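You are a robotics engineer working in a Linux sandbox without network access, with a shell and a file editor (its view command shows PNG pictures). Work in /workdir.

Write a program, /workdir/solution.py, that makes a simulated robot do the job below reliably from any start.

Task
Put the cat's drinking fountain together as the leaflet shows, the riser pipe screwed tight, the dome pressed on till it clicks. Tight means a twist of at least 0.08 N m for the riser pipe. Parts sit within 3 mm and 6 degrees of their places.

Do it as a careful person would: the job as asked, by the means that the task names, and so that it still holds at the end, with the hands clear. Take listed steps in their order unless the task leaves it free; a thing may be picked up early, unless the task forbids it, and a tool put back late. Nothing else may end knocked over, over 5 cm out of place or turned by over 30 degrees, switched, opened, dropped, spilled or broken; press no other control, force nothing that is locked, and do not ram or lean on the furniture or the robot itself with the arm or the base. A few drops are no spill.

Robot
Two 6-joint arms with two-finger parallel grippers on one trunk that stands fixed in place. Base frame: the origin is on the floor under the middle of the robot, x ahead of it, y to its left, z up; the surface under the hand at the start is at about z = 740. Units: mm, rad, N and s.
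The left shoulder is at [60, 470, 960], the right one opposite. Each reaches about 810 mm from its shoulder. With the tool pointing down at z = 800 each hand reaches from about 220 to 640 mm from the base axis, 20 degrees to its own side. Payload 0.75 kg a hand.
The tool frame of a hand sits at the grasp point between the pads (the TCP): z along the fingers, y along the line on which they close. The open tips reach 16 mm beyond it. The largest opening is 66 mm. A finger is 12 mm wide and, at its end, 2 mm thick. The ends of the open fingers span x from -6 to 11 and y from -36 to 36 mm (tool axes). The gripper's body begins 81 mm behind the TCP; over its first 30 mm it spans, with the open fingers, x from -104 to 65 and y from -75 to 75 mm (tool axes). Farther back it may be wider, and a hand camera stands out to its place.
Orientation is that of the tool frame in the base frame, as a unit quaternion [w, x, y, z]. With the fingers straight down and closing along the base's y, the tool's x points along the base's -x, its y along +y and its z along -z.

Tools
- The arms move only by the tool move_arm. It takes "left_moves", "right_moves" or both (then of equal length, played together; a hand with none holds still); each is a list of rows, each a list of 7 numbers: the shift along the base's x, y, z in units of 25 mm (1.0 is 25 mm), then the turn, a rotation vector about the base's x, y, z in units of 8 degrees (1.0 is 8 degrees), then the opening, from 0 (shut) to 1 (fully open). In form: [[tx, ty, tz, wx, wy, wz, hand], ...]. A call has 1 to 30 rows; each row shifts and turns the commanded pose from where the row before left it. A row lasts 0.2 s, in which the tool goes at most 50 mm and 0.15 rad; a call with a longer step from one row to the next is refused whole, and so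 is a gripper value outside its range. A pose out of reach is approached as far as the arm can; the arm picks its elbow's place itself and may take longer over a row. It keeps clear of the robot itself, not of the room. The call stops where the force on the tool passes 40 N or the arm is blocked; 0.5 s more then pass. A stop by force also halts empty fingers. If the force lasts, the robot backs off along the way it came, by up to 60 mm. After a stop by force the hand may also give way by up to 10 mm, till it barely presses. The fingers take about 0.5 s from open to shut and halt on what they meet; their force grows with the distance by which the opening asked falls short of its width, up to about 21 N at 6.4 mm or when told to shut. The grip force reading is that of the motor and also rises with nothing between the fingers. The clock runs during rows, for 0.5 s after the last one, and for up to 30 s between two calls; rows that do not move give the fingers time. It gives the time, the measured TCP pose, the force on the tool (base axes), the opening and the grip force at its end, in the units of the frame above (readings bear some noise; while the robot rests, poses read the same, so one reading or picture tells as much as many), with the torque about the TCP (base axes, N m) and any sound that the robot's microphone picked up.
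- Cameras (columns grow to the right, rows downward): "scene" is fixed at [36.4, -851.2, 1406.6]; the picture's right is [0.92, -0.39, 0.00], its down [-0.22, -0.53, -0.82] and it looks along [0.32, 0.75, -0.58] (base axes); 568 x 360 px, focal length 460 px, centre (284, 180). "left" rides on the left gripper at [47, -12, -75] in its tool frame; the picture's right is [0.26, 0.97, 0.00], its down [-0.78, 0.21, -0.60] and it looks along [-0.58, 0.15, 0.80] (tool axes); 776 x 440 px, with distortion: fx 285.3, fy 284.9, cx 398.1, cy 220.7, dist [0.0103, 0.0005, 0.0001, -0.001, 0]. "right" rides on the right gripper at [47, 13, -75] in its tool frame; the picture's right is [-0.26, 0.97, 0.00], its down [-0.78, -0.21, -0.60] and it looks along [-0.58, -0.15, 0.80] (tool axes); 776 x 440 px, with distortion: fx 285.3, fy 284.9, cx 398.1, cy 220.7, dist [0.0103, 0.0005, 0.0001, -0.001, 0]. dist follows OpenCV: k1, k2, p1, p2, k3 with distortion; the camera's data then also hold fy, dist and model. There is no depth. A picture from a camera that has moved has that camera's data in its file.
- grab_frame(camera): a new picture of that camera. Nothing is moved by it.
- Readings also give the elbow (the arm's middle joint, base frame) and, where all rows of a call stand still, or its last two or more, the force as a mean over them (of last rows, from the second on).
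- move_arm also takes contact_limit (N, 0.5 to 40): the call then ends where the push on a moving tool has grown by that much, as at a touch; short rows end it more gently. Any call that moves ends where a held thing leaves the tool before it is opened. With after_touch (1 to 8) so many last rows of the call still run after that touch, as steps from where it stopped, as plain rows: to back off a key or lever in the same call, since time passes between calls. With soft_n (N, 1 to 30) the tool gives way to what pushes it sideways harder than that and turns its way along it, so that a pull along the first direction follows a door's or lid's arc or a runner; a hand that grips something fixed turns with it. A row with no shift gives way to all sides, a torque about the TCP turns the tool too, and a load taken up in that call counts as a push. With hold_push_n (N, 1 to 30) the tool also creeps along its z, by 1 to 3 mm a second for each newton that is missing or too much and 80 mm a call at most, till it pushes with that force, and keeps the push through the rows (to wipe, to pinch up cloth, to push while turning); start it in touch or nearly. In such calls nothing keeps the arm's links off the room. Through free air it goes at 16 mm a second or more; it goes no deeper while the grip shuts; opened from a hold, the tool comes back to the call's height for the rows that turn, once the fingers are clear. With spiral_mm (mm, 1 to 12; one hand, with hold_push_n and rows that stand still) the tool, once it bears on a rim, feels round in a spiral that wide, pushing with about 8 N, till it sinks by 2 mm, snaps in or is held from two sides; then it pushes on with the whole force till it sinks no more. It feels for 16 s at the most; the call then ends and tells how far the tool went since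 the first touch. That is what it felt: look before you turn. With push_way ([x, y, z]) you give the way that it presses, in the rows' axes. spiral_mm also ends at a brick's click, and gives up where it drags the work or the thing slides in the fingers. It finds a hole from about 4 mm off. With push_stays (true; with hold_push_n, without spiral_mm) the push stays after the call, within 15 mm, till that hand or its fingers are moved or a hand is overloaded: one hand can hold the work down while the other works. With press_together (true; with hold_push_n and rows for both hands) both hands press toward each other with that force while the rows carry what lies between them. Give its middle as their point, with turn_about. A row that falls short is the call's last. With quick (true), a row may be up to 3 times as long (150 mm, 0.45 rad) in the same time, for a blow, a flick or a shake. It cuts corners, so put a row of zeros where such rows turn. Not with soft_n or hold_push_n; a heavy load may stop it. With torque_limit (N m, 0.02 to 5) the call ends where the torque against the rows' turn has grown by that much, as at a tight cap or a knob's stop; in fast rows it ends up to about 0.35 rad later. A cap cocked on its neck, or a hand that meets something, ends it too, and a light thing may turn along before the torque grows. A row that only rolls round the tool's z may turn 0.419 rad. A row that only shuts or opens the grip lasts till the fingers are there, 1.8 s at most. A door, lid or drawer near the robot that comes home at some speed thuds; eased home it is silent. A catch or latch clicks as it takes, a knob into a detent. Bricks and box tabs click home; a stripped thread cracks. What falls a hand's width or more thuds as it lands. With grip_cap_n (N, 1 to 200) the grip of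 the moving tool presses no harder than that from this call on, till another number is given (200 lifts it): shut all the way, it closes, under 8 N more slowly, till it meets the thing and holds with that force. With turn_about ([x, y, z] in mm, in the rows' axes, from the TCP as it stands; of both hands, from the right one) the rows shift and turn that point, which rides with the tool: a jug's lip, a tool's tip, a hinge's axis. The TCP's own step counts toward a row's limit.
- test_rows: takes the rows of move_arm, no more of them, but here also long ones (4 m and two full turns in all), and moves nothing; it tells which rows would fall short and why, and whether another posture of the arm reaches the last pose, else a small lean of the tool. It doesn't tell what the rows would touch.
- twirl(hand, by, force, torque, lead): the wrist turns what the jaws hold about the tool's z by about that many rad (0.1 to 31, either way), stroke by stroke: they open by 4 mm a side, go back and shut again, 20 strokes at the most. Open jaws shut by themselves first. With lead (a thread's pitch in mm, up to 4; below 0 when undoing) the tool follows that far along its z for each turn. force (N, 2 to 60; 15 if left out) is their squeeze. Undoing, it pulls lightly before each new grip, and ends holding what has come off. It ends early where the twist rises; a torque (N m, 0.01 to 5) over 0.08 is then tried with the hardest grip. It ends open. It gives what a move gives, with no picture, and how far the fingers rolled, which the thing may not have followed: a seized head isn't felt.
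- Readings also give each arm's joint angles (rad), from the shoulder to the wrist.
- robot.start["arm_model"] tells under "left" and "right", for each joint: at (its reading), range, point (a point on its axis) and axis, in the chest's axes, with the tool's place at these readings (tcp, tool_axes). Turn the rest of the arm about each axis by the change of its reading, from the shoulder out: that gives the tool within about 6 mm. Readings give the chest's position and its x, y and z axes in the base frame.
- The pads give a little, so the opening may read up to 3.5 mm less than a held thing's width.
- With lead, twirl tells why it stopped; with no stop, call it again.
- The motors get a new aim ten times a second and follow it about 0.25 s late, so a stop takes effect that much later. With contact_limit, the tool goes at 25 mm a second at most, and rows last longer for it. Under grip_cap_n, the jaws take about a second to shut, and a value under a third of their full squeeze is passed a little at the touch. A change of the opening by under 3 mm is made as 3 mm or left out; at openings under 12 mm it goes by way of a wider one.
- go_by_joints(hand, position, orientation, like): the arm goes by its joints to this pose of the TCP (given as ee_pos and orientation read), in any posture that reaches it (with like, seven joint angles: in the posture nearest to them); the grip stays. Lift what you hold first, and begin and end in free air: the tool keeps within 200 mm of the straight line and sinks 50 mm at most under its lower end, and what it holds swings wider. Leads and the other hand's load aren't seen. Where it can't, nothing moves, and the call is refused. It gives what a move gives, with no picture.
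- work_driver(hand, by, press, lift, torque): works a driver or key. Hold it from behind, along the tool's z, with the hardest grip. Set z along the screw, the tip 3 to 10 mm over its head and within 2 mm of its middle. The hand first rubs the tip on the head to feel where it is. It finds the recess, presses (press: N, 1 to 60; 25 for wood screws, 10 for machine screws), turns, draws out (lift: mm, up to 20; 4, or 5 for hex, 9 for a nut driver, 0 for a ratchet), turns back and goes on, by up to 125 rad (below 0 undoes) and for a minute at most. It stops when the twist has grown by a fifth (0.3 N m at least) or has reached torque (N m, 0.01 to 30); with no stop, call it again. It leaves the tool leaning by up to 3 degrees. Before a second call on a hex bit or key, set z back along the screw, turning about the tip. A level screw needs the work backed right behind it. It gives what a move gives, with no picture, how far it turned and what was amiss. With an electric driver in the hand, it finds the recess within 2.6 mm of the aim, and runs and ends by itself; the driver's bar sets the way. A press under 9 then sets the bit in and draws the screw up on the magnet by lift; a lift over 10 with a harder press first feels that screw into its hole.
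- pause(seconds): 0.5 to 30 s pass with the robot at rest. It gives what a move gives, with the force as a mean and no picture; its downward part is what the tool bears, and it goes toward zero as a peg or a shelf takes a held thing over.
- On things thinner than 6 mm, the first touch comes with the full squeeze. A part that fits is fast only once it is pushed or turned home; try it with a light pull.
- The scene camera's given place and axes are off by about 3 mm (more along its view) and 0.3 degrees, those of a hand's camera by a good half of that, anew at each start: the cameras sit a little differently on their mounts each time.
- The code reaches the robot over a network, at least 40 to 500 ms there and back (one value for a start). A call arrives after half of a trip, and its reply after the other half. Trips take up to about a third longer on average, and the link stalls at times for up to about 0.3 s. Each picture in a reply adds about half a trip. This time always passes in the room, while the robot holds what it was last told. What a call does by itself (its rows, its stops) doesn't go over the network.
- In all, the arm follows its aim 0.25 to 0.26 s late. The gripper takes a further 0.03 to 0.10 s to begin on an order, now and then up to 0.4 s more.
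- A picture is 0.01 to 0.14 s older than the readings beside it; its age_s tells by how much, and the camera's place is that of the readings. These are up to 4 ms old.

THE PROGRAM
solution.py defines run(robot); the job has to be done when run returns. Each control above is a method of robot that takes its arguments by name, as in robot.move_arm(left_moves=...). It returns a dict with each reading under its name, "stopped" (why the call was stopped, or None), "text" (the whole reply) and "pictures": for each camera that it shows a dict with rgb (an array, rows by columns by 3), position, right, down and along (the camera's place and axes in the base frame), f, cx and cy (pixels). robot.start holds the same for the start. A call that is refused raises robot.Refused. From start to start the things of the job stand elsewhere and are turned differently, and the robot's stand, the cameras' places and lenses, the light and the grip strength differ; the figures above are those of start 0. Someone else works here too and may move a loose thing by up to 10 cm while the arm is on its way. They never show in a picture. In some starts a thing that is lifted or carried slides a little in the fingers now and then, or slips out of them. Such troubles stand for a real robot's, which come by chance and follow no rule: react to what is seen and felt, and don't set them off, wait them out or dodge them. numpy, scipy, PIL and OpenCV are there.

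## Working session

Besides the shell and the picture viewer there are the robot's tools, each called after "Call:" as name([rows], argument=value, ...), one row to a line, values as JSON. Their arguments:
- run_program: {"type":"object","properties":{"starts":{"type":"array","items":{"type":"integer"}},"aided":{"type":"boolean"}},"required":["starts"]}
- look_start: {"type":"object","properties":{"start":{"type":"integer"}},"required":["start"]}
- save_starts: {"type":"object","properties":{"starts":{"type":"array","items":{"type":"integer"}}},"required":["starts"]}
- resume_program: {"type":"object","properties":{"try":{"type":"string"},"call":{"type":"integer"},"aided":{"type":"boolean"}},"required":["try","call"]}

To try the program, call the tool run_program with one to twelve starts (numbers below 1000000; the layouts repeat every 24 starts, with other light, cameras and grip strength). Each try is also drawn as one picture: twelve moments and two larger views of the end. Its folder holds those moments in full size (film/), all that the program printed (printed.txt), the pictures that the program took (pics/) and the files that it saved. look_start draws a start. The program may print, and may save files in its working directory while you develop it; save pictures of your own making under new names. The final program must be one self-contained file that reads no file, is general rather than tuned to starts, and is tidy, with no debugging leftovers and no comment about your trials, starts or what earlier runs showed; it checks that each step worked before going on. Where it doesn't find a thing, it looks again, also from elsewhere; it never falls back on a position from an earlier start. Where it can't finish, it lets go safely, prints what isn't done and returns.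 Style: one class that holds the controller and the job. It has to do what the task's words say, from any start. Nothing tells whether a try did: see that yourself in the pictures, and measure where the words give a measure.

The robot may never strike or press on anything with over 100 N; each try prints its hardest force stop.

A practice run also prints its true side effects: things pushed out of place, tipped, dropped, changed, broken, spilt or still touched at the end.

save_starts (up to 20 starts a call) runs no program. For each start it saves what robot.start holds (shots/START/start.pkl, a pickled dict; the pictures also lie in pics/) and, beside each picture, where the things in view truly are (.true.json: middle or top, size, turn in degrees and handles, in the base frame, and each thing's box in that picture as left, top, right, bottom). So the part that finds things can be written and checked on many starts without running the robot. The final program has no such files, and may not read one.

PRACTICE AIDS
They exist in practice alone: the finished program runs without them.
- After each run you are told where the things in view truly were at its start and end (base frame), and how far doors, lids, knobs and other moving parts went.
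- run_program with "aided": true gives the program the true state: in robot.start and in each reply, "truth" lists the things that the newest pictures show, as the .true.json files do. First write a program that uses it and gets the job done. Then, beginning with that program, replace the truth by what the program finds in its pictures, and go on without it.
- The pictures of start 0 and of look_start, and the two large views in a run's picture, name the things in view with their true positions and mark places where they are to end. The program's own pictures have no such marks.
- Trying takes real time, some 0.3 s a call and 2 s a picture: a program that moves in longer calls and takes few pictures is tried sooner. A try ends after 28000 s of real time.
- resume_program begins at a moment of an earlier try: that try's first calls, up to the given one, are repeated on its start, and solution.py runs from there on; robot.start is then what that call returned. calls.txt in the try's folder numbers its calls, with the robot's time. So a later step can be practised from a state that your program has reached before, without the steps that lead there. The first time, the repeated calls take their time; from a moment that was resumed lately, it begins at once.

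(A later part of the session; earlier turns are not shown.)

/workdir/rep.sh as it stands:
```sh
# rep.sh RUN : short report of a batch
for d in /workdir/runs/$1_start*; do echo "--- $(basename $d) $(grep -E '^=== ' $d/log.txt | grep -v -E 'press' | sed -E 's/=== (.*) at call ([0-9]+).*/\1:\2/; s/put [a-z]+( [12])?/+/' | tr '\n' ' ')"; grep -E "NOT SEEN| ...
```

Call:
run_program(starts=[38,58,48,49,50,51,52,53,54,55,56,57], aided=true)

```text
start 38: the program ran to its end; ended at 999 s after 465 calls; force stops 0; side effects: none; picture: runs/038_start38/film.png
truly, at the start (base frame, mm): fountain basin middle [553.0, -74.0, 771.0], turned -110.0 degrees; water pump middle [491.0, 121.0, 764.0], turned -79.0 degrees; foam block middle [279.0, 172.0, 755.0], turned 104.0 degrees; foam block middle [424.0, 101.0, 759.0], turned -81.0 degrees; filter deck middle [604.0, 210.0, 752.0], turned -87.0 degrees; carbon filter middle [449.0, 296.0, 751.0], turned -90.0 degrees; carbon filter middle [483.0, 206.0, 751.0], turned 14.0 degrees; drinking dish middle [600.0, -373.0, 757.0], turned -90.0 degrees; spacer middle [469.0, -408.0, 755.0], turned 31.0 degrees; cascade saucer middle [448.0, -301.0, 753.0], turned -90.0 degrees; riser pipe middle [423.0, -395.0, 791.0], turned -90.0 degrees; bubbler dome middle [445.0, -465.0, 755.0], turned -90.0 degrees; filter tray middle [537.0, 207.0, 745.0], turned -87.0 degrees; dish tray middle [535.0, -373.0, 749.0], turned -90.0 degrees
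truly, at the end (base frame, mm): fountain basin middle [307.0, -3.0, 771.0], turned -91.0 degrees; filter deck middle [307.0, -2.0, 790.0], turned -91.0 degrees; carbon filter middle [306.0, -58.0, 794.0], turned -91.0 degrees; carbon filter middle [308.0, 53.0, 794.0], turned -91.0 degrees; drinking dish middle [308.0, -2.0, 809.0], turned -91.0 degrees; cascade saucer middle [307.0, -3.0, 853.0], turned -59.0 degrees; riser pipe middle [307.0, -3.0, 826.0], turned 149.0 degrees; bubbler dome middle [307.0, -3.0, 874.0], turned -26.0 degrees; dish tray middle [535.0, -373.0, 749.0], turned -90.0 degrees; filter tray middle [532.0, 225.0, 745.0], turned -93.0 degrees
done up to ['dome']

start 58: the program ran to its end; ended at 873 s after 481 calls; force stops 0; side effects: none; picture: runs/038_start58/film.png
truly, at the start (base frame, mm): fountain basin middle [559.0, -69.0, 771.0], turned 107.0 degrees; water pump middle [485.0, 124.0, 764.0], turned -82.0 degrees; foam block middle [280.0, 159.0, 755.0], turned 71.0 degrees; foam block middle [417.0, 107.0, 759.0], turned -84.0 degrees; filter deck middle [603.0, 207.0, 752.0], turned -90.0 degrees; carbon filter middle [452.0, 300.0, 751.0], turned -93.0 degrees; carbon filter middle [452.0, 223.0, 751.0], turned -87.0 degrees; drinking dish middle [600.0, -373.0, 757.0], turned -90.0 degrees; spacer middle [481.0, -391.0, 755.0], turned 57.0 degrees; cascade saucer middle [448.0, -301.0, 753.0], turned -90.0 degrees; riser pipe middle [423.0, -395.0, 791.0], turned -90.0 degrees; bubbler dome middle [445.0, -465.0, 755.0], turned -90.0 degrees; filter tray middle [535.0, 207.0, 745.0], turned -90.0 degrees; dish tray middle [535.0, -373.0, 749.0], turned -90.0 degrees
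truly, at the end (base frame, mm): fountain basin middle [321.0, -7.0, 771.0], turned 141.0 degrees; filter deck middle [322.0, -6.0, 790.0], turned -39.0 degrees; carbon filter middle [280.0, 29.0, 794.0], turned 140.0 degrees; carbon filter middle [365.0, -42.0, 794.0], turned 141.0 degrees; drinking dish middle [322.0, -6.0, 809.0], turned -39.0 degrees; cascade saucer middle [322.0, -6.0, 853.0], turned -59.0 degrees; riser pipe middle [322.0, -7.0, 826.0], turned 124.0 degrees; bubbler dome middle [322.0, -6.0, 874.0], turned 51.0 degrees; dish tray middle [535.0, -373.0, 749.0], turned -90.0 degrees; filter tray middle [535.0, 207.0, 745.0], turned -90.0 degrees
done up to ['dome']

start 48: the program ran to its end; ended at 846 s after 468 calls; force stops 0; side effects: none; picture: runs/038_start48/film.png
truly, at the start (base frame, mm): fountain basin middle [585.0, -87.0, 771.0], turned 80.0 degrees; water pump middle [485.0, 124.0, 764.0], turned -82.0 degrees; foam block middle [426.0, 218.0, 759.0], turned 63.0 degrees; foam block middle [417.0, 107.0, 759.0], turned -84.0 degrees; filter deck middle [603.0, 207.0, 752.0], turned -90.0 degrees; carbon filter middle [452.0, 300.0, 751.0], turned -93.0 degrees; carbon filter middle [273.0, 160.0, 747.0], turned 143.0 degrees; drinking dish middle [600.0, -373.0, 757.0], turned -90.0 degrees; spacer middle [325.0, -378.0, 751.0], turned 77.0 degrees; cascade saucer middle [448.0, -301.0, 753.0], turned -90.0 degrees; riser pipe middle [423.0, -395.0, 791.0], turned -90.0 degrees; bubbler dome middle [445.0, -465.0, 755.0], turned -90.0 degrees; filter tray middle [535.0, 207.0, 745.0], turned -90.0 degrees; dish tray middle [535.0, -373.0, 749.0], turned -90.0 degrees
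truly, at the end (base frame, mm): fountain basin middle [287.0, -29.0, 771.0], turned 82.0 degrees; filter deck middle [287.0, -28.0, 790.0], turned -99.0 degrees; carbon filter middle [278.0, -83.0, 794.0], turned -99.0 degrees; carbon filter middle [294.0, 27.0, 794.0], turned 81.0 degrees; drinking dish middle [286.0, -28.0, 809.0], turned -98.0 degrees; spacer middle [287.0, -29.0, 833.0], turned 138.0 degrees; cascade saucer middle [287.0, -29.0, 853.0], turned -38.0 degrees; riser pipe middle [286.0, -28.0, 826.0], turned 154.0 degrees; bubbler dome middle [286.0, -28.0, 874.0], turned -75.0 degrees; dish tray middle [535.0, -373.0, 749.0], turned -90.0 degrees; filter tray middle [535.0, 207.0, 745.0], turned -90.0 degrees
done up to ['dome']

start 49: the program ran to its end; ended at 876 s after 465 calls; force stops 0; side effects: none; picture: runs/038_start49/film.png
truly, at the start (base frame, mm): fountain basin middle [538.0, -28.0, 771.0], turned -173.0 degrees; water pump middle [535.0, 174.0, 764.0], turned -82.0 degrees; foam block middle [323.0, 194.0, 755.0], turned -2.0 degrees; foam block middle [467.0, 157.0, 759.0], turned -84.0 degrees; filter deck middle [653.0, 257.0, 752.0], turned -90.0 degrees; carbon filter middle [502.0, 350.0, 751.0], turned -93.0 degrees; carbon filter middle [502.0, 273.0, 751.0], turned -87.0 degrees; drinking dish middle [660.0, -343.0, 757.0], turned -92.0 degrees; spacer middle [353.0, -323.0, 751.0], turned 94.0 degrees; cascade saucer middle [511.0, -265.0, 753.0], turned -92.0 degrees; riser pipe middle [483.0, -358.0, 791.0], turned -92.0 degrees; bubbler dome middle [502.0, -429.0, 755.0], turned -92.0 degrees; filter tray middle [585.0, 257.0, 745.0], turned -90.0 degrees
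truly, at the end (base frame, mm): fountain basin middle [354.0, -7.0, 771.0], turned -174.0 degrees; filter deck middle [354.0, -6.0, 790.0], turned -174.0 degrees; carbon filter middle [410.0, 0.0, 794.0], turned -174.0 degrees; carbon filter middle [299.0, -13.0, 793.0], turned -174.0 degrees; drinking dish middle [354.0, -6.0, 809.0], turned 6.0 degrees; spacer middle [354.0, -6.0, 833.0], turned 129.0 degrees; cascade saucer middle [354.0, -6.0, 853.0], turned -44.0 degrees; riser pipe middle [354.0, -6.0, 826.0], turned 127.0 degrees; bubbler dome middle [354.0, -6.0, 874.0], turned -83.0 degrees; dish tray middle [596.0, -340.0, 749.0], turned -92.0 degrees; filter tray middle [585.0, 257.0, 745.0], turned -90.0 degrees
done up to ['dome']

start 50: the program ran to its end; ended at 972 s after 459 calls; force stops 1, the hardest at 45 N; side effects: none; picture: runs/038_start50/film.png
truly, at the start (base frame, mm): fountain basin middle [604.0, 37.0, 771.0], turned 157.0 degrees; water pump middle [535.0, 224.0, 764.0], turned -82.0 degrees; foam block middle [404.0, 260.0, 755.0], turned -45.0 degrees; foam block middle [467.0, 207.0, 759.0], turned -84.0 degrees; filter deck middle [653.0, 307.0, 752.0], turned -90.0 degrees; carbon filter middle [502.0, 400.0, 751.0], turned -93.0 degrees; carbon filter middle [502.0, 323.0, 751.0], turned -87.0 degrees; drinking dish middle [650.0, -273.0, 757.0], turned -90.0 degrees; spacer middle [516.0, -294.0, 755.0], turned 95.0 degrees; cascade saucer middle [498.0, -201.0, 753.0], turned -90.0 degrees; riser pipe middle [473.0, -295.0, 791.0], turned -90.0 degrees; bubbler dome middle [495.0, -365.0, 755.0], turned -90.0 degrees; dish tray middle [585.0, -273.0, 749.0], turned -90.0 degrees; filter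 tray middle [585.0, 307.0, 745.0], turned -90.0 degrees
truly, at the end (base frame, mm): fountain basin middle [327.0, 2.0, 771.0], turned 159.0 degrees; filter deck middle [328.0, 2.0, 790.0], turned 160.0 degrees; carbon filter middle [276.0, 22.0, 794.0], turned 159.0 degrees; carbon filter middle [380.0, -17.0, 794.0], turned 159.0 degrees; drinking dish middle [328.0, 3.0, 809.0], turned -21.0 degrees; cascade saucer middle [327.0, 1.0, 853.0], turned -48.0 degrees; riser pipe middle [328.0, 2.0, 826.0], turned 132.0 degrees; bubbler dome middle [328.0, 2.0, 874.0], turned -69.0 degrees; filter tray middle [585.0, 307.0, 745.0], turned -90.0 degrees; dish tray middle [585.0, -273.0, 749.0], turned -90.0 degrees
done up to ['dome']

start 51: the program ran to its end; ended at 1042 s after 487 calls; force stops 0; side effects: none; picture: runs/038_start51/film.png
truly, at the start (base frame, mm): fountain basin middle [580.0, -70.0, 771.0], turned -76.0 degrees; water pump middle [494.0, 125.0, 764.0], turned -77.0 degrees; foam block middle [423.0, 152.0, 759.0], turned -91.0 degrees; foam block middle [427.0, 102.0, 759.0], turned -79.0 degrees; filter deck middle [604.0, 219.0, 752.0], turned -85.0 degrees; carbon filter middle [445.0, 297.0, 751.0], turned -88.0 degrees; carbon filter middle [452.0, 221.0, 751.0], turned -82.0 degrees; drinking dish middle [600.0, -373.0, 757.0], turned -90.0 degrees; spacer middle [483.0, -403.0, 755.0], turned -90.0 degrees; cascade saucer middle [448.0, -301.0, 753.0], turned -90.0 degrees; riser pipe middle [423.0, -395.0, 791.0], turned -90.0 degrees; bubbler dome middle [445.0, -465.0, 755.0], turned -90.0 degrees; filter tray middle [536.0, 212.0, 745.0], turned -85.0 degrees
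truly, at the end (base frame, mm): fountain basin middle [301.0, 2.0, 771.0], turned -87.0 degrees; filter deck middle [302.0, 3.0, 790.0], turned -87.0 degrees; carbon filter middle [305.0, -52.0, 794.0], turned -87.0 degrees; carbon filter middle [298.0, 58.0, 793.0], turned -86.0 degrees; drinking dish middle [302.0, 3.0, 809.0], turned -87.0 degrees; spacer middle [302.0, 3.0, 833.0], turned -27.0 degrees; cascade saucer middle [301.0, 2.0, 853.0], turned -54.0 degrees; riser pipe middle [302.0, 2.0, 826.0], turned 166.0 degrees; bubbler dome middle [302.0, 2.0, 874.0], turned -118.0 degrees; dish tray middle [535.0, -373.0, 749.0], turned -90.0 degrees; filter tray middle [536.0, 212.0, 745.0], turned -85.0 degrees
done up to ['dome']

start 52: the program ran to its end; ended at 830 s after 418 calls; force stops 0; side effects: none; picture: runs/038_start52/film.png
truly, at the start (base frame, mm): fountain basin middle [587.0, -96.0, 771.0], turned 0.0 degrees; water pump middle [535.0, 124.0, 764.0], turned -82.0 degrees; foam block middle [521.0, 249.0, 759.0], turned 106.0 degrees; foam block middle [467.0, 107.0, 759.0], turned -84.0 degrees; filter deck middle [653.0, 207.0, 752.0], turned -90.0 degrees; carbon filter middle [502.0, 300.0, 751.0], turned -93.0 degrees; carbon filter middle [359.0, 166.0, 747.0], turned -19.0 degrees; drinking dish middle [650.0, -373.0, 757.0], turned -90.0 degrees; spacer middle [533.0, -403.0, 755.0], turned -90.0 degrees; cascade saucer middle [498.0, -301.0, 753.0], turned -90.0 degrees; riser pipe middle [473.0, -395.0, 791.0], turned -90.0 degrees; bubbler dome middle [495.0, -465.0, 755.0], turned -90.0 degrees; dish tray middle [585.0, -373.0, 749.0], turned -90.0 degrees; filter tray middle [585.0, 207.0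, 745.0], turned -90.0 degrees
truly, at the end (base frame, mm): fountain basin middle [333.0, -13.0, 771.0], turned 0.0 degrees; filter deck middle [334.0, -13.0, 790.0], turned -180.0 degrees; carbon filter middle [279.0, -13.0, 793.0], turned 180.0 degrees; carbon filter middle [390.0, -13.0, 794.0], turned 0.0 degrees; drinking dish middle [334.0, -12.0, 809.0], turned 0.0 degrees; spacer middle [333.0, -13.0, 833.0], turned -47.0 degrees; cascade saucer middle [333.0, -13.0, 853.0], turned -59.0 degrees; riser pipe middle [334.0, -13.0, 826.0], turned 149.0 degrees; bubbler dome middle [334.0, -13.0, 874.0], turned 9.0 degrees; dish tray middle [585.0, -373.0, 749.0], turned -90.0 degrees; filter tray middle [585.0, 207.0, 745.0], turned -90.0 degrees
done up to ['dome']

start 53: the program ran to its end; ended at 798 s after 438 calls; force stops 0; side effects: none; picture: runs/038_start53/film.png
truly, at the start (base frame, mm): fountain basin middle [550.0, -3.0, 771.0], turned -91.0 degrees; water pump middle [485.0, 174.0, 764.0], turned -82.0 degrees; foam block middle [335.0, 217.0, 755.0], turned 140.0 degrees; foam block middle [417.0, 157.0, 759.0], turned -84.0 degrees; filter deck middle [603.0, 257.0, 752.0], turned -90.0 degrees; carbon filter middle [442.0, 347.0, 751.0], turned 78.0 degrees; carbon filter middle [452.0, 273.0, 751.0], turned -87.0 degrees; drinking dish middle [600.0, -323.0, 757.0], turned -90.0 degrees; spacer middle [483.0, -353.0, 755.0], turned -90.0 degrees; cascade saucer middle [448.0, -251.0, 753.0], turned -90.0 degrees; riser pipe middle [423.0, -345.0, 791.0], turned -90.0 degrees; bubbler dome middle [445.0, -415.0, 755.0], turned -90.0 degrees; dish tray middle [535.0, -323.0, 749.0], turned -90.0 degrees
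truly, at the end (base frame, mm): fountain basin middle [322.0, 6.0, 771.0], turned -88.0 degrees; filter deck middle [323.0, 7.0, 790.0], turned -88.0 degrees; carbon filter middle [324.0, -49.0, 794.0], turned 92.0 degrees; carbon filter middle [322.0, 61.0, 794.0], turned 91.0 degrees; drinking dish middle [323.0, 7.0, 809.0], turned -88.0 degrees; cascade saucer middle [322.0, 6.0, 853.0], turned -55.0 degrees; riser pipe middle [322.0, 6.0, 826.0], turned 128.0 degrees; dish tray middle [535.0, -323.0, 749.0], turned -90.0 degrees; filter tray middle [535.0, 257.0, 745.0], turned -90.0 degrees
done up to ['dome']

start 54: the program ran to its end; ended at 1050 s after 465 calls; force stops 0; side effects: none; picture: runs/038_start54/film.png
truly, at the start (base frame, mm): fountain basin middle [482.0, 11.0, 771.0], turned 0.0 degrees; water pump middle [485.0, 174.0, 764.0], turned -82.0 degrees; foam block middle [329.0, 179.0, 755.0], turned -5.0 degrees; foam block middle [417.0, 157.0, 759.0], turned -84.0 degrees; filter deck middle [603.0, 257.0, 752.0], turned -90.0 degrees; carbon filter middle [452.0, 350.0, 751.0], turned -93.0 degrees; carbon filter middle [452.0, 273.0, 751.0], turned -87.0 degrees; drinking dish middle [600.0, -323.0, 757.0], turned -90.0 degrees; spacer middle [222.0, -290.0, 751.0], turned -90.0 degrees; cascade saucer middle [448.0, -251.0, 753.0], turned -90.0 degrees; riser pipe middle [423.0, -345.0, 791.0], turned -90.0 degrees; bubbler dome middle [445.0, -415.0, 755.0], turned -90.0 degrees; filter tray middle [535.0, 257.0, 745.0], turned -90.0 degrees; dish tray middle [535.0, -323.0, 749.0], turned -90.0 degrees
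truly, at the end (base frame, mm): fountain basin middle [347.0, -1.0, 771.0], turned 2.0 degrees; filter deck middle [348.0, 0.0, 790.0], turned -178.0 degrees; carbon filter middle [292.0, -2.0, 794.0], turned -179.0 degrees; carbon filter middle [403.0, 1.0, 794.0], turned -178.0 degrees; drinking dish middle [348.0, 0.0, 809.0], turned 2.0 degrees; cascade saucer middle [347.0, -1.0, 853.0], turned -56.0 degrees; riser pipe middle [347.0, 0.0, 826.0], turned 124.0 degrees; bubbler dome middle [347.0, 0.0, 874.0], turned -32.0 degrees; dish tray middle [535.0, -323.0, 749.0], turned -90.0 degrees; filter tray middle [535.0, 257.0, 745.0], turned -90.0 degrees
done up to ['dome']

start 55: the program ran to its end; ended at 881 s after 472 calls; force stops 0; side effects: none; picture: runs/038_start55/film.png
truly, at the start (base frame, mm): fountain basin middle [506.0, -53.0, 771.0], turned -100.0 degrees; water pump middle [485.0, 124.0, 764.0], turned -82.0 degrees; foam block middle [308.0, 199.0, 755.0], turned -94.0 degrees; foam block middle [417.0, 107.0, 759.0], turned -84.0 degrees; filter deck middle [603.0, 207.0, 752.0], turned -90.0 degrees; carbon filter middle [452.0, 300.0, 751.0], turned -93.0 degrees; carbon filter middle [452.0, 223.0, 751.0], turned -87.0 degrees; drinking dish middle [600.0, -373.0, 757.0], turned -90.0 degrees; spacer middle [483.0, -403.0, 755.0], turned -90.0 degrees; cascade saucer middle [448.0, -301.0, 753.0], turned -90.0 degrees; riser pipe middle [423.0, -395.0, 791.0], turned -90.0 degrees; bubbler dome middle [445.0, -465.0, 755.0], turned -90.0 degrees; filter tray middle [535.0, 207.0, 745.0], turned -90.0 degrees
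truly, at the end (base frame, mm): fountain basin middle [290.0, -25.0, 771.0], turned -100.0 degrees; filter deck middle [290.0, -24.0, 790.0], turned -100.0 degrees; carbon filter middle [280.0, -79.0, 794.0], turned -100.0 degrees; carbon filter middle [299.0, 30.0, 794.0], turned 80.0 degrees; drinking dish middle [290.0, -24.0, 809.0], turned -100.0 degrees; cascade saucer middle [290.0, -25.0, 853.0], turned -40.0 degrees; riser pipe middle [290.0, -25.0, 826.0], turned 152.0 degrees; bubbler dome middle [290.0, -25.0, 874.0], turned -98.0 degrees; dish tray middle [535.0, -373.0, 749.0], turned -90.0 degrees; filter tray middle [535.0, 207.0, 745.0], turned -90.0 degrees
done up to ['dome']

start 56: the program ran to its end; ended at 870 s after 440 calls; force stops 0; side effects: none; picture: runs/038_start56/film.png
truly, at the start (base frame, mm): fountain basin middle [561.0, -57.0, 771.0], turned 153.0 degrees; water pump middle [485.0, 124.0, 764.0], turned -82.0 degrees; foam block middle [287.0, 161.0, 755.0], turned 23.0 degrees; foam block middle [417.0, 107.0, 759.0], turned -84.0 degrees; filter deck middle [603.0, 207.0, 752.0], turned -90.0 degrees; carbon filter middle [452.0, 300.0, 751.0], turned -93.0 degrees; carbon filter middle [452.0, 223.0, 751.0], turned -87.0 degrees; drinking dish middle [600.0, -373.0, 757.0], turned -90.0 degrees; spacer middle [369.0, -402.0, 751.0], turned 111.0 degrees; cascade saucer middle [448.0, -301.0, 753.0], turned -90.0 degrees; riser pipe middle [423.0, -395.0, 791.0], turned -90.0 degrees; bubbler dome middle [445.0, -465.0, 755.0], turned -90.0 degrees; filter tray middle [535.0, 207.0, 745.0], turned -90.0 degrees; dish tray middle [535.0, -373.0, 749.0], turned -90.0 degrees
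truly, at the end (base frame, mm): fountain basin middle [344.0, -10.0, 771.0], turned 153.0 degrees; filter deck middle [346.0, -10.0, 790.0], turned 153.0 degrees; carbon filter middle [297.0, 15.0, 793.0], turned 153.0 degrees; carbon filter middle [395.0, -35.0, 794.0], turned 153.0 degrees; drinking dish middle [345.0, -10.0, 809.0], turned -27.0 degrees; spacer middle [345.0, -10.0, 833.0], turned 154.0 degrees; cascade saucer middle [345.0, -10.0, 853.0], turned -55.0 degrees; riser pipe middle [345.0, -10.0, 826.0], turned 130.0 degrees; bubbler dome middle [345.0, -10.0, 874.0], turned -86.0 degrees; dish tray middle [535.0, -373.0, 749.0], turned -90.0 degrees; filter tray middle [535.0, 207.0, 745.0], turned -90.0 degrees
done up to ['dome']

start 57: the program ran to its end; ended at 1005 s after 440 calls; force stops 0; side effects: none; picture: runs/038_start57/film.png
truly, at the start (base frame, mm): fountain basin middle [530.0, -67.0, 771.0], turned -88.0 degrees; water pump middle [485.0, 124.0, 764.0], turned -82.0 degrees; foam block middle [318.0, 170.0, 755.0], turned -120.0 degrees; foam block middle [417.0, 107.0, 759.0], turned -84.0 degrees; filter deck middle [603.0, 207.0, 752.0], turned -90.0 degrees; carbon filter middle [452.0, 300.0, 751.0], turned -93.0 degrees; carbon filter middle [472.0, 232.0, 751.0], turned -97.0 degrees; drinking dish middle [600.0, -373.0, 757.0], turned -90.0 degrees; spacer middle [472.0, -378.0, 755.0], turned 23.0 degrees; cascade saucer middle [448.0, -301.0, 753.0], turned -90.0 degrees; riser pipe middle [423.0, -395.0, 791.0], turned -90.0 degrees; bubbler dome middle [445.0, -465.0, 755.0], turned -90.0 degrees; filter tray middle [535.0, 207.0, 745.0], turned -90.0 degrees; dish tray middle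 [535.0, -373.0, 749.0], turned -90.0 degrees
truly, at the end (base frame, mm): fountain basin middle [316.0, -24.0, 771.0], turned -109.0 degrees; filter deck middle [317.0, -23.0, 790.0], turned -109.0 degrees; carbon filter middle [299.0, -75.0, 794.0], turned -109.0 degrees; carbon filter middle [334.0, 30.0, 794.0], turned -109.0 degrees; drinking dish middle [317.0, -23.0, 809.0], turned -109.0 degrees; spacer middle [316.0, -23.0, 833.0], turned 65.0 degrees; cascade saucer middle [316.0, -24.0, 853.0], turned -48.0 degrees; riser pipe middle [316.0, -23.0, 826.0], turned 130.0 degrees; bubbler dome middle [316.0, -23.0, 874.0], turned -23.0 degrees; dish tray middle [535.0, -373.0, 749.0], turned -90.0 degrees; filter tray middle [535.0, 207.0, 745.0], turned -90.0 degrees
done up to ['dome']
```

```bash
cd /workdir; export OMP_NUM_THREADS=1; python audit.py 038; bash rep.sh 038 2>&1 | cut -c1-260 | head -90
```

```text
038_start38 11 
038_start48 11 
038_start49 11 
038_start50 11 
038_start51 11 
038_start52 11 
038_start53 11 
038_start54 11 
038_start55 11 
038_start56 11 
038_start57 11 
038_start58 11 
--- 038_start38 basin:31 pump:57 +:73 foam 1:88 +:99 foam 2:113 +:122 pipe:139 +:153 deck:239 +:251 filter 1:274 +:285 filter 2:299 +:313 dish:327 +:339 spacer:372 +:381 saucer:404 +:413 dome:432 +:441 end:465 
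The fountain is put together.
--- 038_start48 basin:34 pump:78 +:90 foam 1:104 +:113 foam 2:128 +:140 pipe:154 +:167 deck:242 +:254 filter 1:278 +:287 filter 2:303 +:314 dish:328 +:342 spacer:369 +:380 saucer:402 +:411 dome:433 +:442 end:468 
   [46] move_arm None ["right hand out of reach, approached as far as the arm can: row 1 (row 1: the arm can't take that pose from this posture; short by 0.0 mm and 0.052
The fountain is put together.
--- 038_start49 basin:25 pump:37 +:50 foam 1:65 +:74 foam 2:90 +:100 pipe:131 +:143 deck:240 +:252 filter 1:280 +:290 filter 2:304 +:313 dish:327 +:340 spacer:366 +:376 saucer:402 +:411 dome:430 +:441 end:465 
The fountain is put together.
--- 038_start50 basin:18 pump:67 +:78 foam 1:92 +:101 foam 2:115 +:124 pipe:138 +:150 deck:232 +:244 filter 1:275 +:284 filter 2:298 +:309 dish:323 +:335 spacer:369 +:378 saucer:400 +:409 dome:427 +:436 end:459 
   [21] NOT SEEN basin
   [355] move_arm stopped in row 11 (right hand): the force on the tool passed its limit at 45 N (the readings are from after the stop); the commanded pose is now the mea
   [355] right at [332.    8.3 886.2] miss [ 4.9  6.6 51.4  3.2 -1.5 -0.1] gap 28.1 F [-1.6, -2.1, 3.5] t 775.2 STOPPED
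The fountain is put together.
--- 038_start51 basin:31 pump:56 +:68 foam 1:83 +:93 foam 2:108 +:117 pipe:131 +:144 deck:239 +:253 filter 1:281 +:294 filter 2:310 +:319 dish:333 +:368 spacer:397 +:408 saucer:427 +:436 dome:455 +:464 end:487 
   [283] NOT SEEN filter 1
   [344] move_arm stopped in row 6 (right hand): the held thing left the tool; the commanded pose is now the measured one ['stopped in row 6 (right hand): the held thing 
the dish slipped out of the fingers
The fountain is put together.
--- 038_start52 basin:18 pump:30 +:44 foam 1:60 +:69 foam 2:85 +:96 pipe:112 +:124 deck:206 +:218 filter 1:242 +:252 filter 2:266 +:276 dish:290 +:303 spacer:326 +:336 saucer:358 +:367 dome:385 +:394 end:418 
The fountain is put together.
--- 038_start53 basin:31 pump:43 +:55 foam 1:70 +:79 foam 2:94 +:103 pipe:117 +:131 deck:202 +:214 filter 1:237 +:247 filter 2:264 +:275 dish:310 +:323 spacer:345 +:354 saucer:374 +:383 dome:401 +:411 end:438 
The fountain is put together.
--- 038_start54 basin:18 pump:31 +:42 foam 1:58 +:69 foam 2:84 +:95 pipe:109 +:122 deck:218 +:230 filter 1:256 +:265 filter 2:280 +:290 dish:306 +:319 spacer:360 +:371 saucer:395 +:406 dome:424 +:439 end:465 
   [340] NOT SEEN dish
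   [342] NOT SEEN dish
   [344] NOT SEEN dish
   [346] NOT SEEN dish
   [348] NOT SEEN dish
   [426] NOT SEEN dome
The fountain is put together.
--- 038_start55 basin:31 pump:62 +:74 foam 1:89 +:98 foam 2:112 +:121 pipe:137 +:149 deck:253 +:265 filter 1:288 +:297 filter 2:314 +:325 dish:341 +:353 spacer:380 +:389 saucer:407 +:416 dome:434 +:445 end:472 
The fountain is put together.
--- 038_start56 basin:18 pump:30 +:44 foam 1:59 +:70 foam 2:87 +:99 pipe:115 +:127 deck:220 +:232 filter 1:258 +:268 filter 2:282 +:291 dish:306 +:318 spacer:345 +:356 saucer:375 +:385 dome:405 +:414 end:440 
   [27] move_arm None ["right hand out of reach, approached as far as the arm can: row 1 (row 1: the arm can't take that pose from this posture; short by 0.0 mm and 0.052
The fountain is put together.
--- 038_start57 basin:40 pump:54 +:66 foam 1:82 +:91 foam 2:108 +:119 pipe:135 +:147 deck:222 +:235 filter 1:259 +:270 filter 2:284 +:293 dish:307 +:319 spacer:343 +:354 saucer:372 +:381 dome:399 +:414 end:440 
   [401] NOT SEEN dome
The fountain is put together.
--- 038_start58 basin:31 pump:59 +:70 foam 1:86 +:95 foam 2:110 +:120 pipe:135 +:150 deck:248 +:261 filter 1:291 +:302 filter 2:319 +:329 dish:346 +:358 spacer:381 +:394 saucer:412 +:423 dome:442 +:452 end:481 
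   [383] NOT SEEN spacer
The fountain is put together.
```

```bash
cd /workdir; awk '/=== put dish/,/=== spacer/' runs/038_start50/log.txt | cut -c1-230
```

```text
=== put dish at call 335, t 739.0
   [336] right at [327.4   0.2 919.7] miss [ 0.4 -1.1 -1.2 -0.   0.1 -0.1] gap 28.1 F [1.0, 0.9, -0.9] t 745.6 
   [337] right saw dish:214/0.79 S 0 cam [ 0.  0. -0.  0. -0.  0.]
   [338] right at [327.5  -0.4 903.5] miss [ 0.5 -1.8 -2.4 -0.3  0.1 -0.2] gap 28.1 F [0.1, 1.4, 0.8] t 748.4 
   [339] right saw dish:213/0.76 S 0 cam [ 0.  0.  0.  0. -0. -0.]
      dish off seat [ 0.8 -2.3 79.6 -0.3  0.  -0.2]
   [340] right at [327.6  -0.6 904.4] miss [ 0.7 -2.  -1.5 -0.4 -0.1 -0.1] gap 28.1 F [-1.4, -2.0, -3.8] t 750.8 
   [341] right saw dish:214/0.75 S 0 cam [-0.  0.  0.  0.  0. -0.]
      dish off seat [ 1.  -2.1 80.5 -0.3 -0.  -0.2]
   [342] right at [327.4   0.4 906. ] miss [ 0.4 -1.1  0.1 -0.2  0.2 -0.2] gap 28.1 F [-2.7, -3.6, -3.6] t 753.2 
   [343] right saw dish:214/0.77 S 0 cam [-0. -0.  0. -0.  0.  0.]
      dish off seat [ 0.3 -1.3 82.4 -0.2  0.2 -0.2]
   [344] right at [327.8   0.9 892.7] miss [ 0.8 -0.5 -0.2 -0.1  0.  -0.1] gap 28.1 F [-0.3, 1.6, 0.4] t 756.3 
   [345] right saw dish:215/0.78 S 0 cam [-0. -0. -0. -0.  0.  0.]
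      dish off seat [ 0.8 -1.  68.7 -0.2  0.  -0.1]
    tuck dish 66 0
   [346] right at [322.6  -2.1 894.5] miss [ 0.2 -1.4 -2.3 -0.2  0.4 -0.2] gap 28.1 F [5.1, 9.0, -3.1] t 759.3 
   [347] right at [322.4  -1.6 895.5] miss [-0.  -0.9 -1.3 -0.2  0.2 -0.2] gap 28.1 F [1.8, 1.9, -5.1] t 761.1 
   [348] right at [322.1  -1.8 895.8] miss [-0.3 -1.1 -1.  -0.3  0.1 -0. ] gap 28.1 F [-0.6, -0.7, -5.1] t 762.7 
   [349] right saw dish:213/0.78 S 0 cam [-0. -0.  0. -0. -0.  0.]
   [350] right at [322.3  -0.8 888.8] miss [-0.1 -0.   0.5 -0.1  0.1 -0.2] gap 28.1 F [0.8, 1.2, 0.9] t 765.6 
   [351] right at [327.6   0.3 889.3] miss [ 3.8  0.3  1.   0.4 -0.4 -0.3] gap 28.1 F [-3.3, -5.5, -2.1] t 767.3 
   [352] right at [331.3   0.8 888. ] miss [ 4.3 -0.6  1.   0.5 -0.3 -0.4] gap 28.1 F [-5.1, -7.5, -2.7] t 769.5 
   [353] right at [329.8   1.6 885.9] miss [ 2.8  0.2  4.   0.6 -0.4 -0.3] gap 28.1 F [3.7, 2.1, 6.9] t 771.6 
   [354] right saw dish:213/0.82 S 0 cam [-0.  0. -0. -0.  0.  0.]
      dish off seat [ 3.1  0.4 62.3  0.7 -0.3 -0.3]
   [355] move_arm stopped in row 11 (right hand): the force on the tool passed its limit at 45 N (the readings are from after the stop); the commanded pose is now the measured one ['stopped in row 11 (right hand): the force on the
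   [355] right at [332.    8.3 886.2] miss [ 4.9  6.6 51.4  3.2 -1.5 -0.1] gap 28.1 F [-1.6, -2.1, 3.5] t 775.2 STOPPED
   [356] right saw dish:204/0.74 S 17 cam [ 0.   0.  -0.1  0.   0.   0. ]
      dish off seat [ 5.7  7.3 62.5 -0.  -1.5 -0.4]
   [357] right at [327.9   2.1 842.8] miss [ 0.8  0.8  8.2  0.8 -0.8 -0.4] gap 28.1 F [0.0, 0.8, 0.0] t 779.2 
   [358] right saw dish:122/0.72 S 16 cam [ 0.   0.  -0.1 -0.  -0.   0. ]
      dish off seat [ 1.5  1.1 19.5 -0.4 -0.7 -1.3]
   [359] right at [327.7   2.5 839.8] miss [ 0.6  1.4  5.5  0.4 -0.3  0. ] gap 28.1 F [-0.3, 1.5, -0.8] t 781.8 
   [360] right saw dish:118/0.73 S 1 cam [ 0. -0. -0. -0. -0.  0.]
      dish off seat [ 0.8  1.7 16.6  0.3 -0.3 -0.1]
   [361] right at [327.3   2.2 837.5] miss [ 0.3  1.1  3.3  0.5 -0.2  0. ] gap 28.1 F [0.0, 0.9, 0.1] t 784.1 
   [362] right saw dish:116/0.73 S 0 cam [ 0. -0. -0. -0. -0. -0.]
      dish off seat [ 0.1  1.2 14.1  0.5 -0.2 -0.1]
   [363] right at [327.    1.5 825.5] miss [-0.2  0.4  4.3  0.3 -0.2  0.2] gap 28.1 F [-2.2, -0.7, 3.4] t 787.5 
   [364] right saw dish:113/0.73 S 0 cam [ 0. -0.  0. -0.  0.  0.]
      dish off seat [ 0.1  0.7  2.3  0.5 -0.4  0.1]
   [365] right at [326.8   1.7 825.1] miss [-0.3  0.6  4.9  0.2 -0.   0.1] gap 28.1 F [-6.5, -8.6, 4.1] t 790.0 
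   [366] right grip 36.4 gap 36.3 0.1
   [367] right at [327.6   4.1 873.3] miss [ 0.7  2.   3.5  0.3 -0.1  0.3] gap 36.3 F [0.5, 0.3, -3.9] t 793.6 
   [368] right at [328.3   5.1 901.2] miss [ 0.7  1.1  2.9  0.2 -0.1  0.2] gap 65.9 F [0.4, 0.2, -4.1] t 795.3 
   [369] right saw dish:357/0.77 pipe:47/0.96 S 3 cam [ 0.  -0.   0.4  0.  -0.   0. ]
      dish off seat [-0.6  0.2  0.8  0.8  0.2 -0. ]
      truth filter 2 [380.0, -17.0, 794.0] [786.0, 802.0] 159.0 0 err [ 0.3 -1.6  0.6] 0.2
      truth dish [327.0, 2.0, 809.0] [796.0, 822.0] -20.0 0 err [-0.4 -1.1 -0.3] -0.2
      truth spacer [516.0, -294.0, 755.0] [744.0, 766.0] 95.0 0 err [-1.9 -1.2 -0.1] 88.5
=== spacer at call 369, t 795.3
```

```bash
cd /workdir; awk '/=== put dish/,/=== spacer/' runs/038_start54/log.txt | cut -c1-200; cat src/m_motion.py
```

```text
=== put dish at call 319, t 735.9
   [320] right at [350.8   0.4 917.4] miss [ 0.4 -2.1 -3.8 -0.8  0.3 -0.7] gap 29.4 F [-6.8, -9.8, -3.7] t 743.2 
   [321] right saw dish:328/0.66 S 1 cam [ 0. -0.  0. -0. -0. -0.]
   [322] right at [352.1   3.3 907.1] miss [ 1.5  0.9  0.2  0.  -0.3 -0.4] gap 29.4 F [6.7, 10.4, -2.0] t 747.2 
   [323] right saw dish:327/0.67 S 0 cam [ 0. -0. -0. -0. -0. -0.]
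      dish off seat [ 1.1  1.6 82.9  0.  -0.3 -0.4]
   [324] right at [351.8   3.2 907.8] miss [ 1.1  0.8  1.  -0.1 -0.3 -0.4] gap 29.4 F [6.7, 11.6, -1.8] t 751.0 
   [325] right saw dish:327/0.66 S 0 cam [ 0. -0. -0. -0. -0. -0.]
      dish off seat [ 1.3  1.4 83.1  0.  -0.3 -0.4]
   [326] right at [351.7   3.2 905.7] miss [ 1.1  0.9 -1.1  0.  -0.3 -0.2] gap 29.4 F [7.7, 12.1, -2.3] t 754.9 
   [327] right saw dish:327/0.67 S 0 cam [ 0. -0.  0. -0. -0. -0.]
      dish off seat [ 1.1  1.2 80.8  0.1 -0.3 -0.2]
   [328] right at [349.4   1.9 904.9] miss [-1.3 -0.3 -1.9 -0.2  0.4  0.1] gap 29.4 F [5.8, 11.2, -2.9] t 758.9 
   [329] right saw dish:327/0.68 S 0 cam [ 0. -0.  0.  0. -0. -0.]
      dish off seat [-1.5 -0.7 80.3 -0.2  0.3  0.1]
   [330] right at [350.9   3.7 895. ] miss [0.2 1.4 1.2 0.1 0.  0.1] gap 29.4 F [0.2, 1.7, 0.0] t 763.4 
   [331] right saw dish:327/0.68 S 0 cam [-0.  0.  0.  0.  0.  0.]
      dish off seat [ 0.4  1.3 69.9  0.1 -0.   0.1]
    tuck dish 66 0
   [332] right at [349.2  -1.  897.5] miss [ 2.   0.4 -0.5 -0.2  0.1  0.1] gap 29.4 F [7.9, 10.7, -3.0] t 767.5 
   [333] right at [347.3   0.3 897.8] miss [ 0.2  1.7 -0.2 -0.   0.1 -0.1] gap 29.4 F [7.9, 10.8, -2.9] t 769.3 
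   [334] right at [347.    0.1 897.9] miss [-0.1  1.5 -0.1 -0.1  0.1 -0.2] gap 29.4 F [4.7, 8.5, -3.5] t 771.3 
   [335] right saw dish:328/0.64 S 0 cam [ 0. -0.  0. -0. -0. -0.]
   [336] right at [346.9   0.  890.3] miss [-0.2  1.6  0.7  0.3 -0.   0.3] gap 29.4 F [5.4, 9.2, -2.4] t 775.4 
   [337] right at [351.1   4.8 898.1] miss [ 2.9  5.2  8.4  1.1 -0.9 -0. ] gap 29.4 F [-5.8, -9.0, -1.5] t 777.2 
   [338] right at [354.9   7.6 897.6] miss [ 4.2  5.3  9.6  1.7 -1.1 -0.2] gap 29.4 F [-7.6, -10.7, -2.0] t 779.8 
   [339] right at [352.    3.7 884. ] miss [ 1.3  1.5  1.1  0.6 -0.4 -0.1] gap 28.3 F [-2.8, -4.7, -0.3] t 782.5 
   [340] NOT SEEN dish
      dish off seat [ 1.   1.4 58.4  0.5 -0.3 -0. ]
   [341] right at [350.1   6.8 841.5] miss [-0.6  4.6  5.5  0.9 -0.7  0.3] gap 28.3 F [0.8, 2.6, 3.5] t 787.8 
   [342] NOT SEEN dish
      dish off seat [-0.3  5.1 17.   1.  -0.7  0.4]
   [343] right at [350.1   5.3 841. ] miss [-0.6  3.1  5.   0.7 -0.2  0.1] gap 28.3 F [-4.1, -5.6, 2.9] t 791.9 
   [344] NOT SEEN dish
      dish off seat [-0.2  3.6 16.4  0.8 -0.3  0.1]
   [345] right at [350.8   3.6 839.5] miss [ 0.1  1.3  3.6  0.5 -0.1 -0. ] gap 28.3 F [1.5, 3.6, 4.3] t 795.9 
   [346] NOT SEEN dish
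      dish off seat [-0.   1.9 14.4  0.5 -0.  -0.1]
   [347] right at [351.    2.9 834.7] miss [ 0.2  0.7 -1.1 -0.   0.1 -0. ] gap 28.3 F [0.1, 0.9, 1.2] t 799.6 
   [348] NOT SEEN dish
      dish off seat [ 0.2  0.8 10.  -0.   0.1 -0. ]
   [349] right at [351.5   3.6 829.9] miss [ 0.7  1.4  7.   0.  -0.1  0.1] gap 28.3 F [-0.8, -0.2, 12.3] t 804.2 
   [350] right saw dish:237/0.68 S 8 cam [ 0.  0. -0. -0.  0.  0.]
      dish off seat [  0.4   1.    6.9  -0.1  -0.1 -11.3]
   [351] right at [353.4   5.3 838. ] miss [ 2.   1.5  2.1  0.  -0.2  0.1] gap 28.3 F [-0.6, -0.8, -5.9] t 808.8 
   [352] right at [350.8   4.  832.7] miss [ 0.5  0.9 -1.2  0.   0.1 -0.1] gap 28.3 F [7.1, 13.1, -4.5] t 811.4 
   [353] right saw dish:253/0.65 S 0 cam [ 0. -0.  0.  0. -0. -0.]
      dish off seat [ 0.3  0.8  9.6 -0.5  0.3 -0. ]
   [354] right at [349.7   5.1 824.4] miss [-0.7  2.1  3.4  0.3  0.   0.3] gap 28.3 F [-0.4, 1.5, 3.3] t 815.8 
   [355] right saw dish:235/0.69 S 0 cam [-0.  0. -0.  0.  0.  0.]
      dish off seat [-0.6  2.   1.7  0.3 -0.2  0.2]
   [356] right at [349.8   5.2 823.7] miss [-0.5  2.1  3.7  0.4 -0.3  0.3] gap 28.3 F [-6.5, -6.2, 6.4] t 819.8 
   [357] right grip 36.4 gap 36.4 0.1
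   [358] right at [352.3   6.8 875.4] miss [ 2.1  1.9  6.3  0.5 -0.5  0. ] gap 36.4 F [0.8, 1.5, -4.9] t 824.4 
   [359] right at [354.2   7.7 904.4] miss [ 1.9  0.8  4.   0.2 -0.4 -0. ] gap 66.1 F [0.3, 0.4, -5.4] t 826.3 
   [360] right saw dish:407/0.77 pipe:40/0.93 S 1 cam [-0.1 -0.  -0.   0.   0.   0. ]
      dish off seat [-0.4  1.6  0.8 -0.   0.   0.1]
      truth filter 2 [404.0, 1.0, 794.0] [787.0, 802.0] -178.0 0 err [ 1.4 -1.  -0.1] -0.6
      truth dish [347.0, 0.0, 809.0] [796.0, 822.0] 1.0 0 err [ 2.   1.1 -0.1] 0.6
      truth spacer [222.0, -290.0, 751.0] [740.0, 762.0] -90.0 0 err [ 2.3  0.4 -0.1] 83.0
=== spacer at call 360, t 826.3
    # ------------------------------------------------------------------------------------------ motion

    def take_readings(self, reply):
        self.reply = reply
        self.clicked |= bool(re.search('heard:.*(snap|click)', reply['text']))
        for hand, arm in self.arms.items():
            q = np.array(reply[hand + '_joint angles'])[[0, 1, 3, 4, 5, 6]] * JOINT_SIGNS[hand]
            J, miss = jacobian(hand, q)[:3], reply[hand + '_ee_pos'] - forward(hand, q)[:3, 3]
            arm.read = q + J.T @ np.linalg.solve(J @ J.T + 1e4 * np.eye(3), miss)
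            arm.gap = reply[hand + '_finger_gap']
            self.note_joints(hand, arm.read + arm.read_bias)

    def find_aim(self, hand):
        """Tells from the motors' torque where the robot holds the command, which some calls move."""
        arm = self.arms[hand]
        _, axes, points = chain(hand, arm.q)
        torque = (np.cross(axes, points[3] - points) @ self.reply[hand + '_contact_force'] / 1000
                  + axes @ self.reply[hand + '_wrist_torque'])
        arm.aim = forward(hand, arm.q - SAG * self.weight(hand, arm.q) - COMPLIANCE * torque)
        arm.lead[:, 0] = 0
        arm.lead_cov[:, 0, :] = arm.lead_cov[:, :, 0] = 0
        arm.lead_cov[:, 0, 0] = .004 ** 2

    def drive(self, hand, path, free=True, push=(0, 0, 0), **options):
        """Plays joint waypoints, each led by what its joints need to overcome weight and friction and to push."""
        arm = self.arms[hand]
        start = arm.q.copy()
        steps = np.diff(np.vstack([start, path]), axis=0)
        ways = np.sign(steps) * np.clip(np.abs(steps).sum(0) / .003, 0, 1)
        rows = []
        pushes = np.vstack([np.zeros(3), np.broadcast_to(push, (len(path), 3))]) / 1000
        for q, way, force in zip(np.vstack([start, path]), np.vstack([ways[:1], ways]), pushes):
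            lead = arm.lead[:, 0] + way * arm.lead[:, 1] + COMPLIANCE * (force @ jacobian(hand, q)[:3])
            aim = forward(hand, q - SAG * self.weight(hand, q) + lead)
            twist = difference(aim, arm.aim)
            parts = int(max(np.linalg.norm(twist[:3]) / 49, np.linalg.norm(twist[3:]) / .148)) + 1
            rows += [[*(twist[:3] / 25 / parts), *(np.degrees(twist[3:]) / 8 / parts), arm.opening / FULL_OPENING]] * parts
            arm.aim = aim
        for first in range(0, len(rows), 30):
            self.take_readings(self.robot.move_arm(**{hand + '_moves': rows[first:first + 30]}, **options))
            stopped = self.reply['stopped'] or 'out of reach' in self.reply['text']
            if stopped:
                self.find_aim(hand)
            self.check_hold(hand)
            if stopped:
                return False
        if free and np.abs(path[-1] - arm.q).max() > .022:
            self.find_aim(hand)
        elif free:
            self.learn_lead(hand, ways[-1], path[-1] - arm.q, arm.q - start)
        return True

    def held_by(self, hand):
        return next((name for name, thing in self.things.items() if thing.parent == hand), None)

    def check_hold(self, hand):
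        name = self.held_by(hand)
        if name and (self.arms[hand].gap < self.things[name].task.width - 9 or 'left the' in (self.reply['stopped'] or '')):
            raise InterruptedError(f'the {name} slipped out of the fingers')

    def learn_lead(self, hand, way, miss, moved):
        """Filters each joint's steady offset and its slack from how far it ended short."""
        arm = self.arms[hand]
        arm.lead_cov += np.diag([1, .1]) * (.0005 ** 2 + .002 ** 2 * np.linalg.norm(moved))
        for j in range(6):
            slipped = np.sign(way[j] if abs(way[j]) == 1 else moved[j] * (abs(moved[j]) > .002))
            if slipped:
                h = np.array([1, slipped])
                gain = arm.lead_cov[j] @ h / (h @ arm.lead_cov[j] @ h + SCATTER[j] ** 2 + (.01 * moved[j]) ** 2)
                arm.lead[j] += gain * np.clip(miss[j] + (way[j] - slipped) * arm.lead[j, 1], -.01, .01)
                arm.lead_cov[j] -= np.outer(gain, h @ arm.lead_cov[j])
        arm.lead[:, 1] = np.clip(arm.lead[:, 1], .4 * SLACK, 2 * SLACK)

    def line(self, hand, start, goal, step):
        """Joint waypoints of a straight move that eases out and keeps the wrist's roll within its range."""
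        rolls = [self.joints_for(hand, T)[5] for T in (start, goal)]
        ends = [T @ pose(rotation=rot_z(-roll)) for T, roll in zip((start, goal), rolls)]
        twist, roll = difference(ends[1], ends[0]), rolls[1] - rolls[0]
        turn = np.linalg.norm(twist[3:] + roll * goal[:3, 2])
        count = int(max(np.linalg.norm(twist[:3]) / step, turn / min(.13, step / 150))) + 1
        shares = np.r_[np.arange(1, count), count - .5, count - .2, count] / count
        return [self.joints_for(hand, nudged(ends[0], s * twist) @ pose(rotation=rot_z(rolls[0] + s * roll))) for s in shares]

    def move(self, hand, *goals, step=35., **options):
        """Takes the true tool through these poses; step is the way per row."""
        path = []
        for start, goal in zip((self.tool(hand),) + goals, goals):
            path += self.line(hand, start, goal, step)
        return self.drive(hand, path, **options)

    def settle(self, hand, goal):
        """Goes to a pose in free air, and again till it is met closely."""
        for _ in range(3):
            if not self.move(hand, goal, step=6):
                return False
            if np.abs(difference(self.tool(hand), goal)[:3]).max() < 1.3:
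                break
        return True

    def grip(self, hand, opening, force=200):
        self.arms[hand].opening = opening
        self.take_readings(self.robot.move_arm(**{hand + '_moves': [[0] * 6 + [opening / FULL_OPENING]]}, grip_cap_n=force))

    def travel(self, hand, goal, height=SAFE_HEIGHT):
        """Goes to a pose by way of a safe height, with the other hand out of the way."""
        for other in HANDS:
            if other != hand and SIDE[other] * self.tool(other)[1, 3] < 340:
                self.park(other)
        return self.move(hand, *self.route(hand, goal, height))

    def park(self, hand):
        self.move(hand, *self.route(hand, pointing_down((290, 400 * SIDE[hand], 990)), SAFE_HEIGHT))

    def route(self, hand, goal, height):
        ends = self.tool(hand), goal
        return [within_reach(hand, raised(T, height - T[2, 3])) for T in ends if T[2, 3] < height] + [goal]

    def reaches(self, hand, T, margin=0.):
        """Whether the joints allow a pose and it keeps the hand off the robot's base."""
        q = self.joints_for(hand, T)
        corners = transform(forward(hand, q), HAND_CORNERS)
        return ((q > JOINT_LOW + margin).all() and (q < JOINT_HIGH - margin).all()
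                and ((corners[:, 0] > BASE_FRONT + 8) | (corners[:, 2] > BASE_TOP)).all())

    def room(self, T, opening, but):
        """How far the fingers of a tool at T stay from the things around."""
        points = transform(T, finger_skin(opening))
        return min([distance_to(thing.shape, self.where(name), points) for name, thing in self.things.items()
                    if self.known(name) and name not in but
                    and np.linalg.norm(self.where(name)[:2, 3] - T[:2, 3]) < thing.shape.radius + 80], default=50)
```

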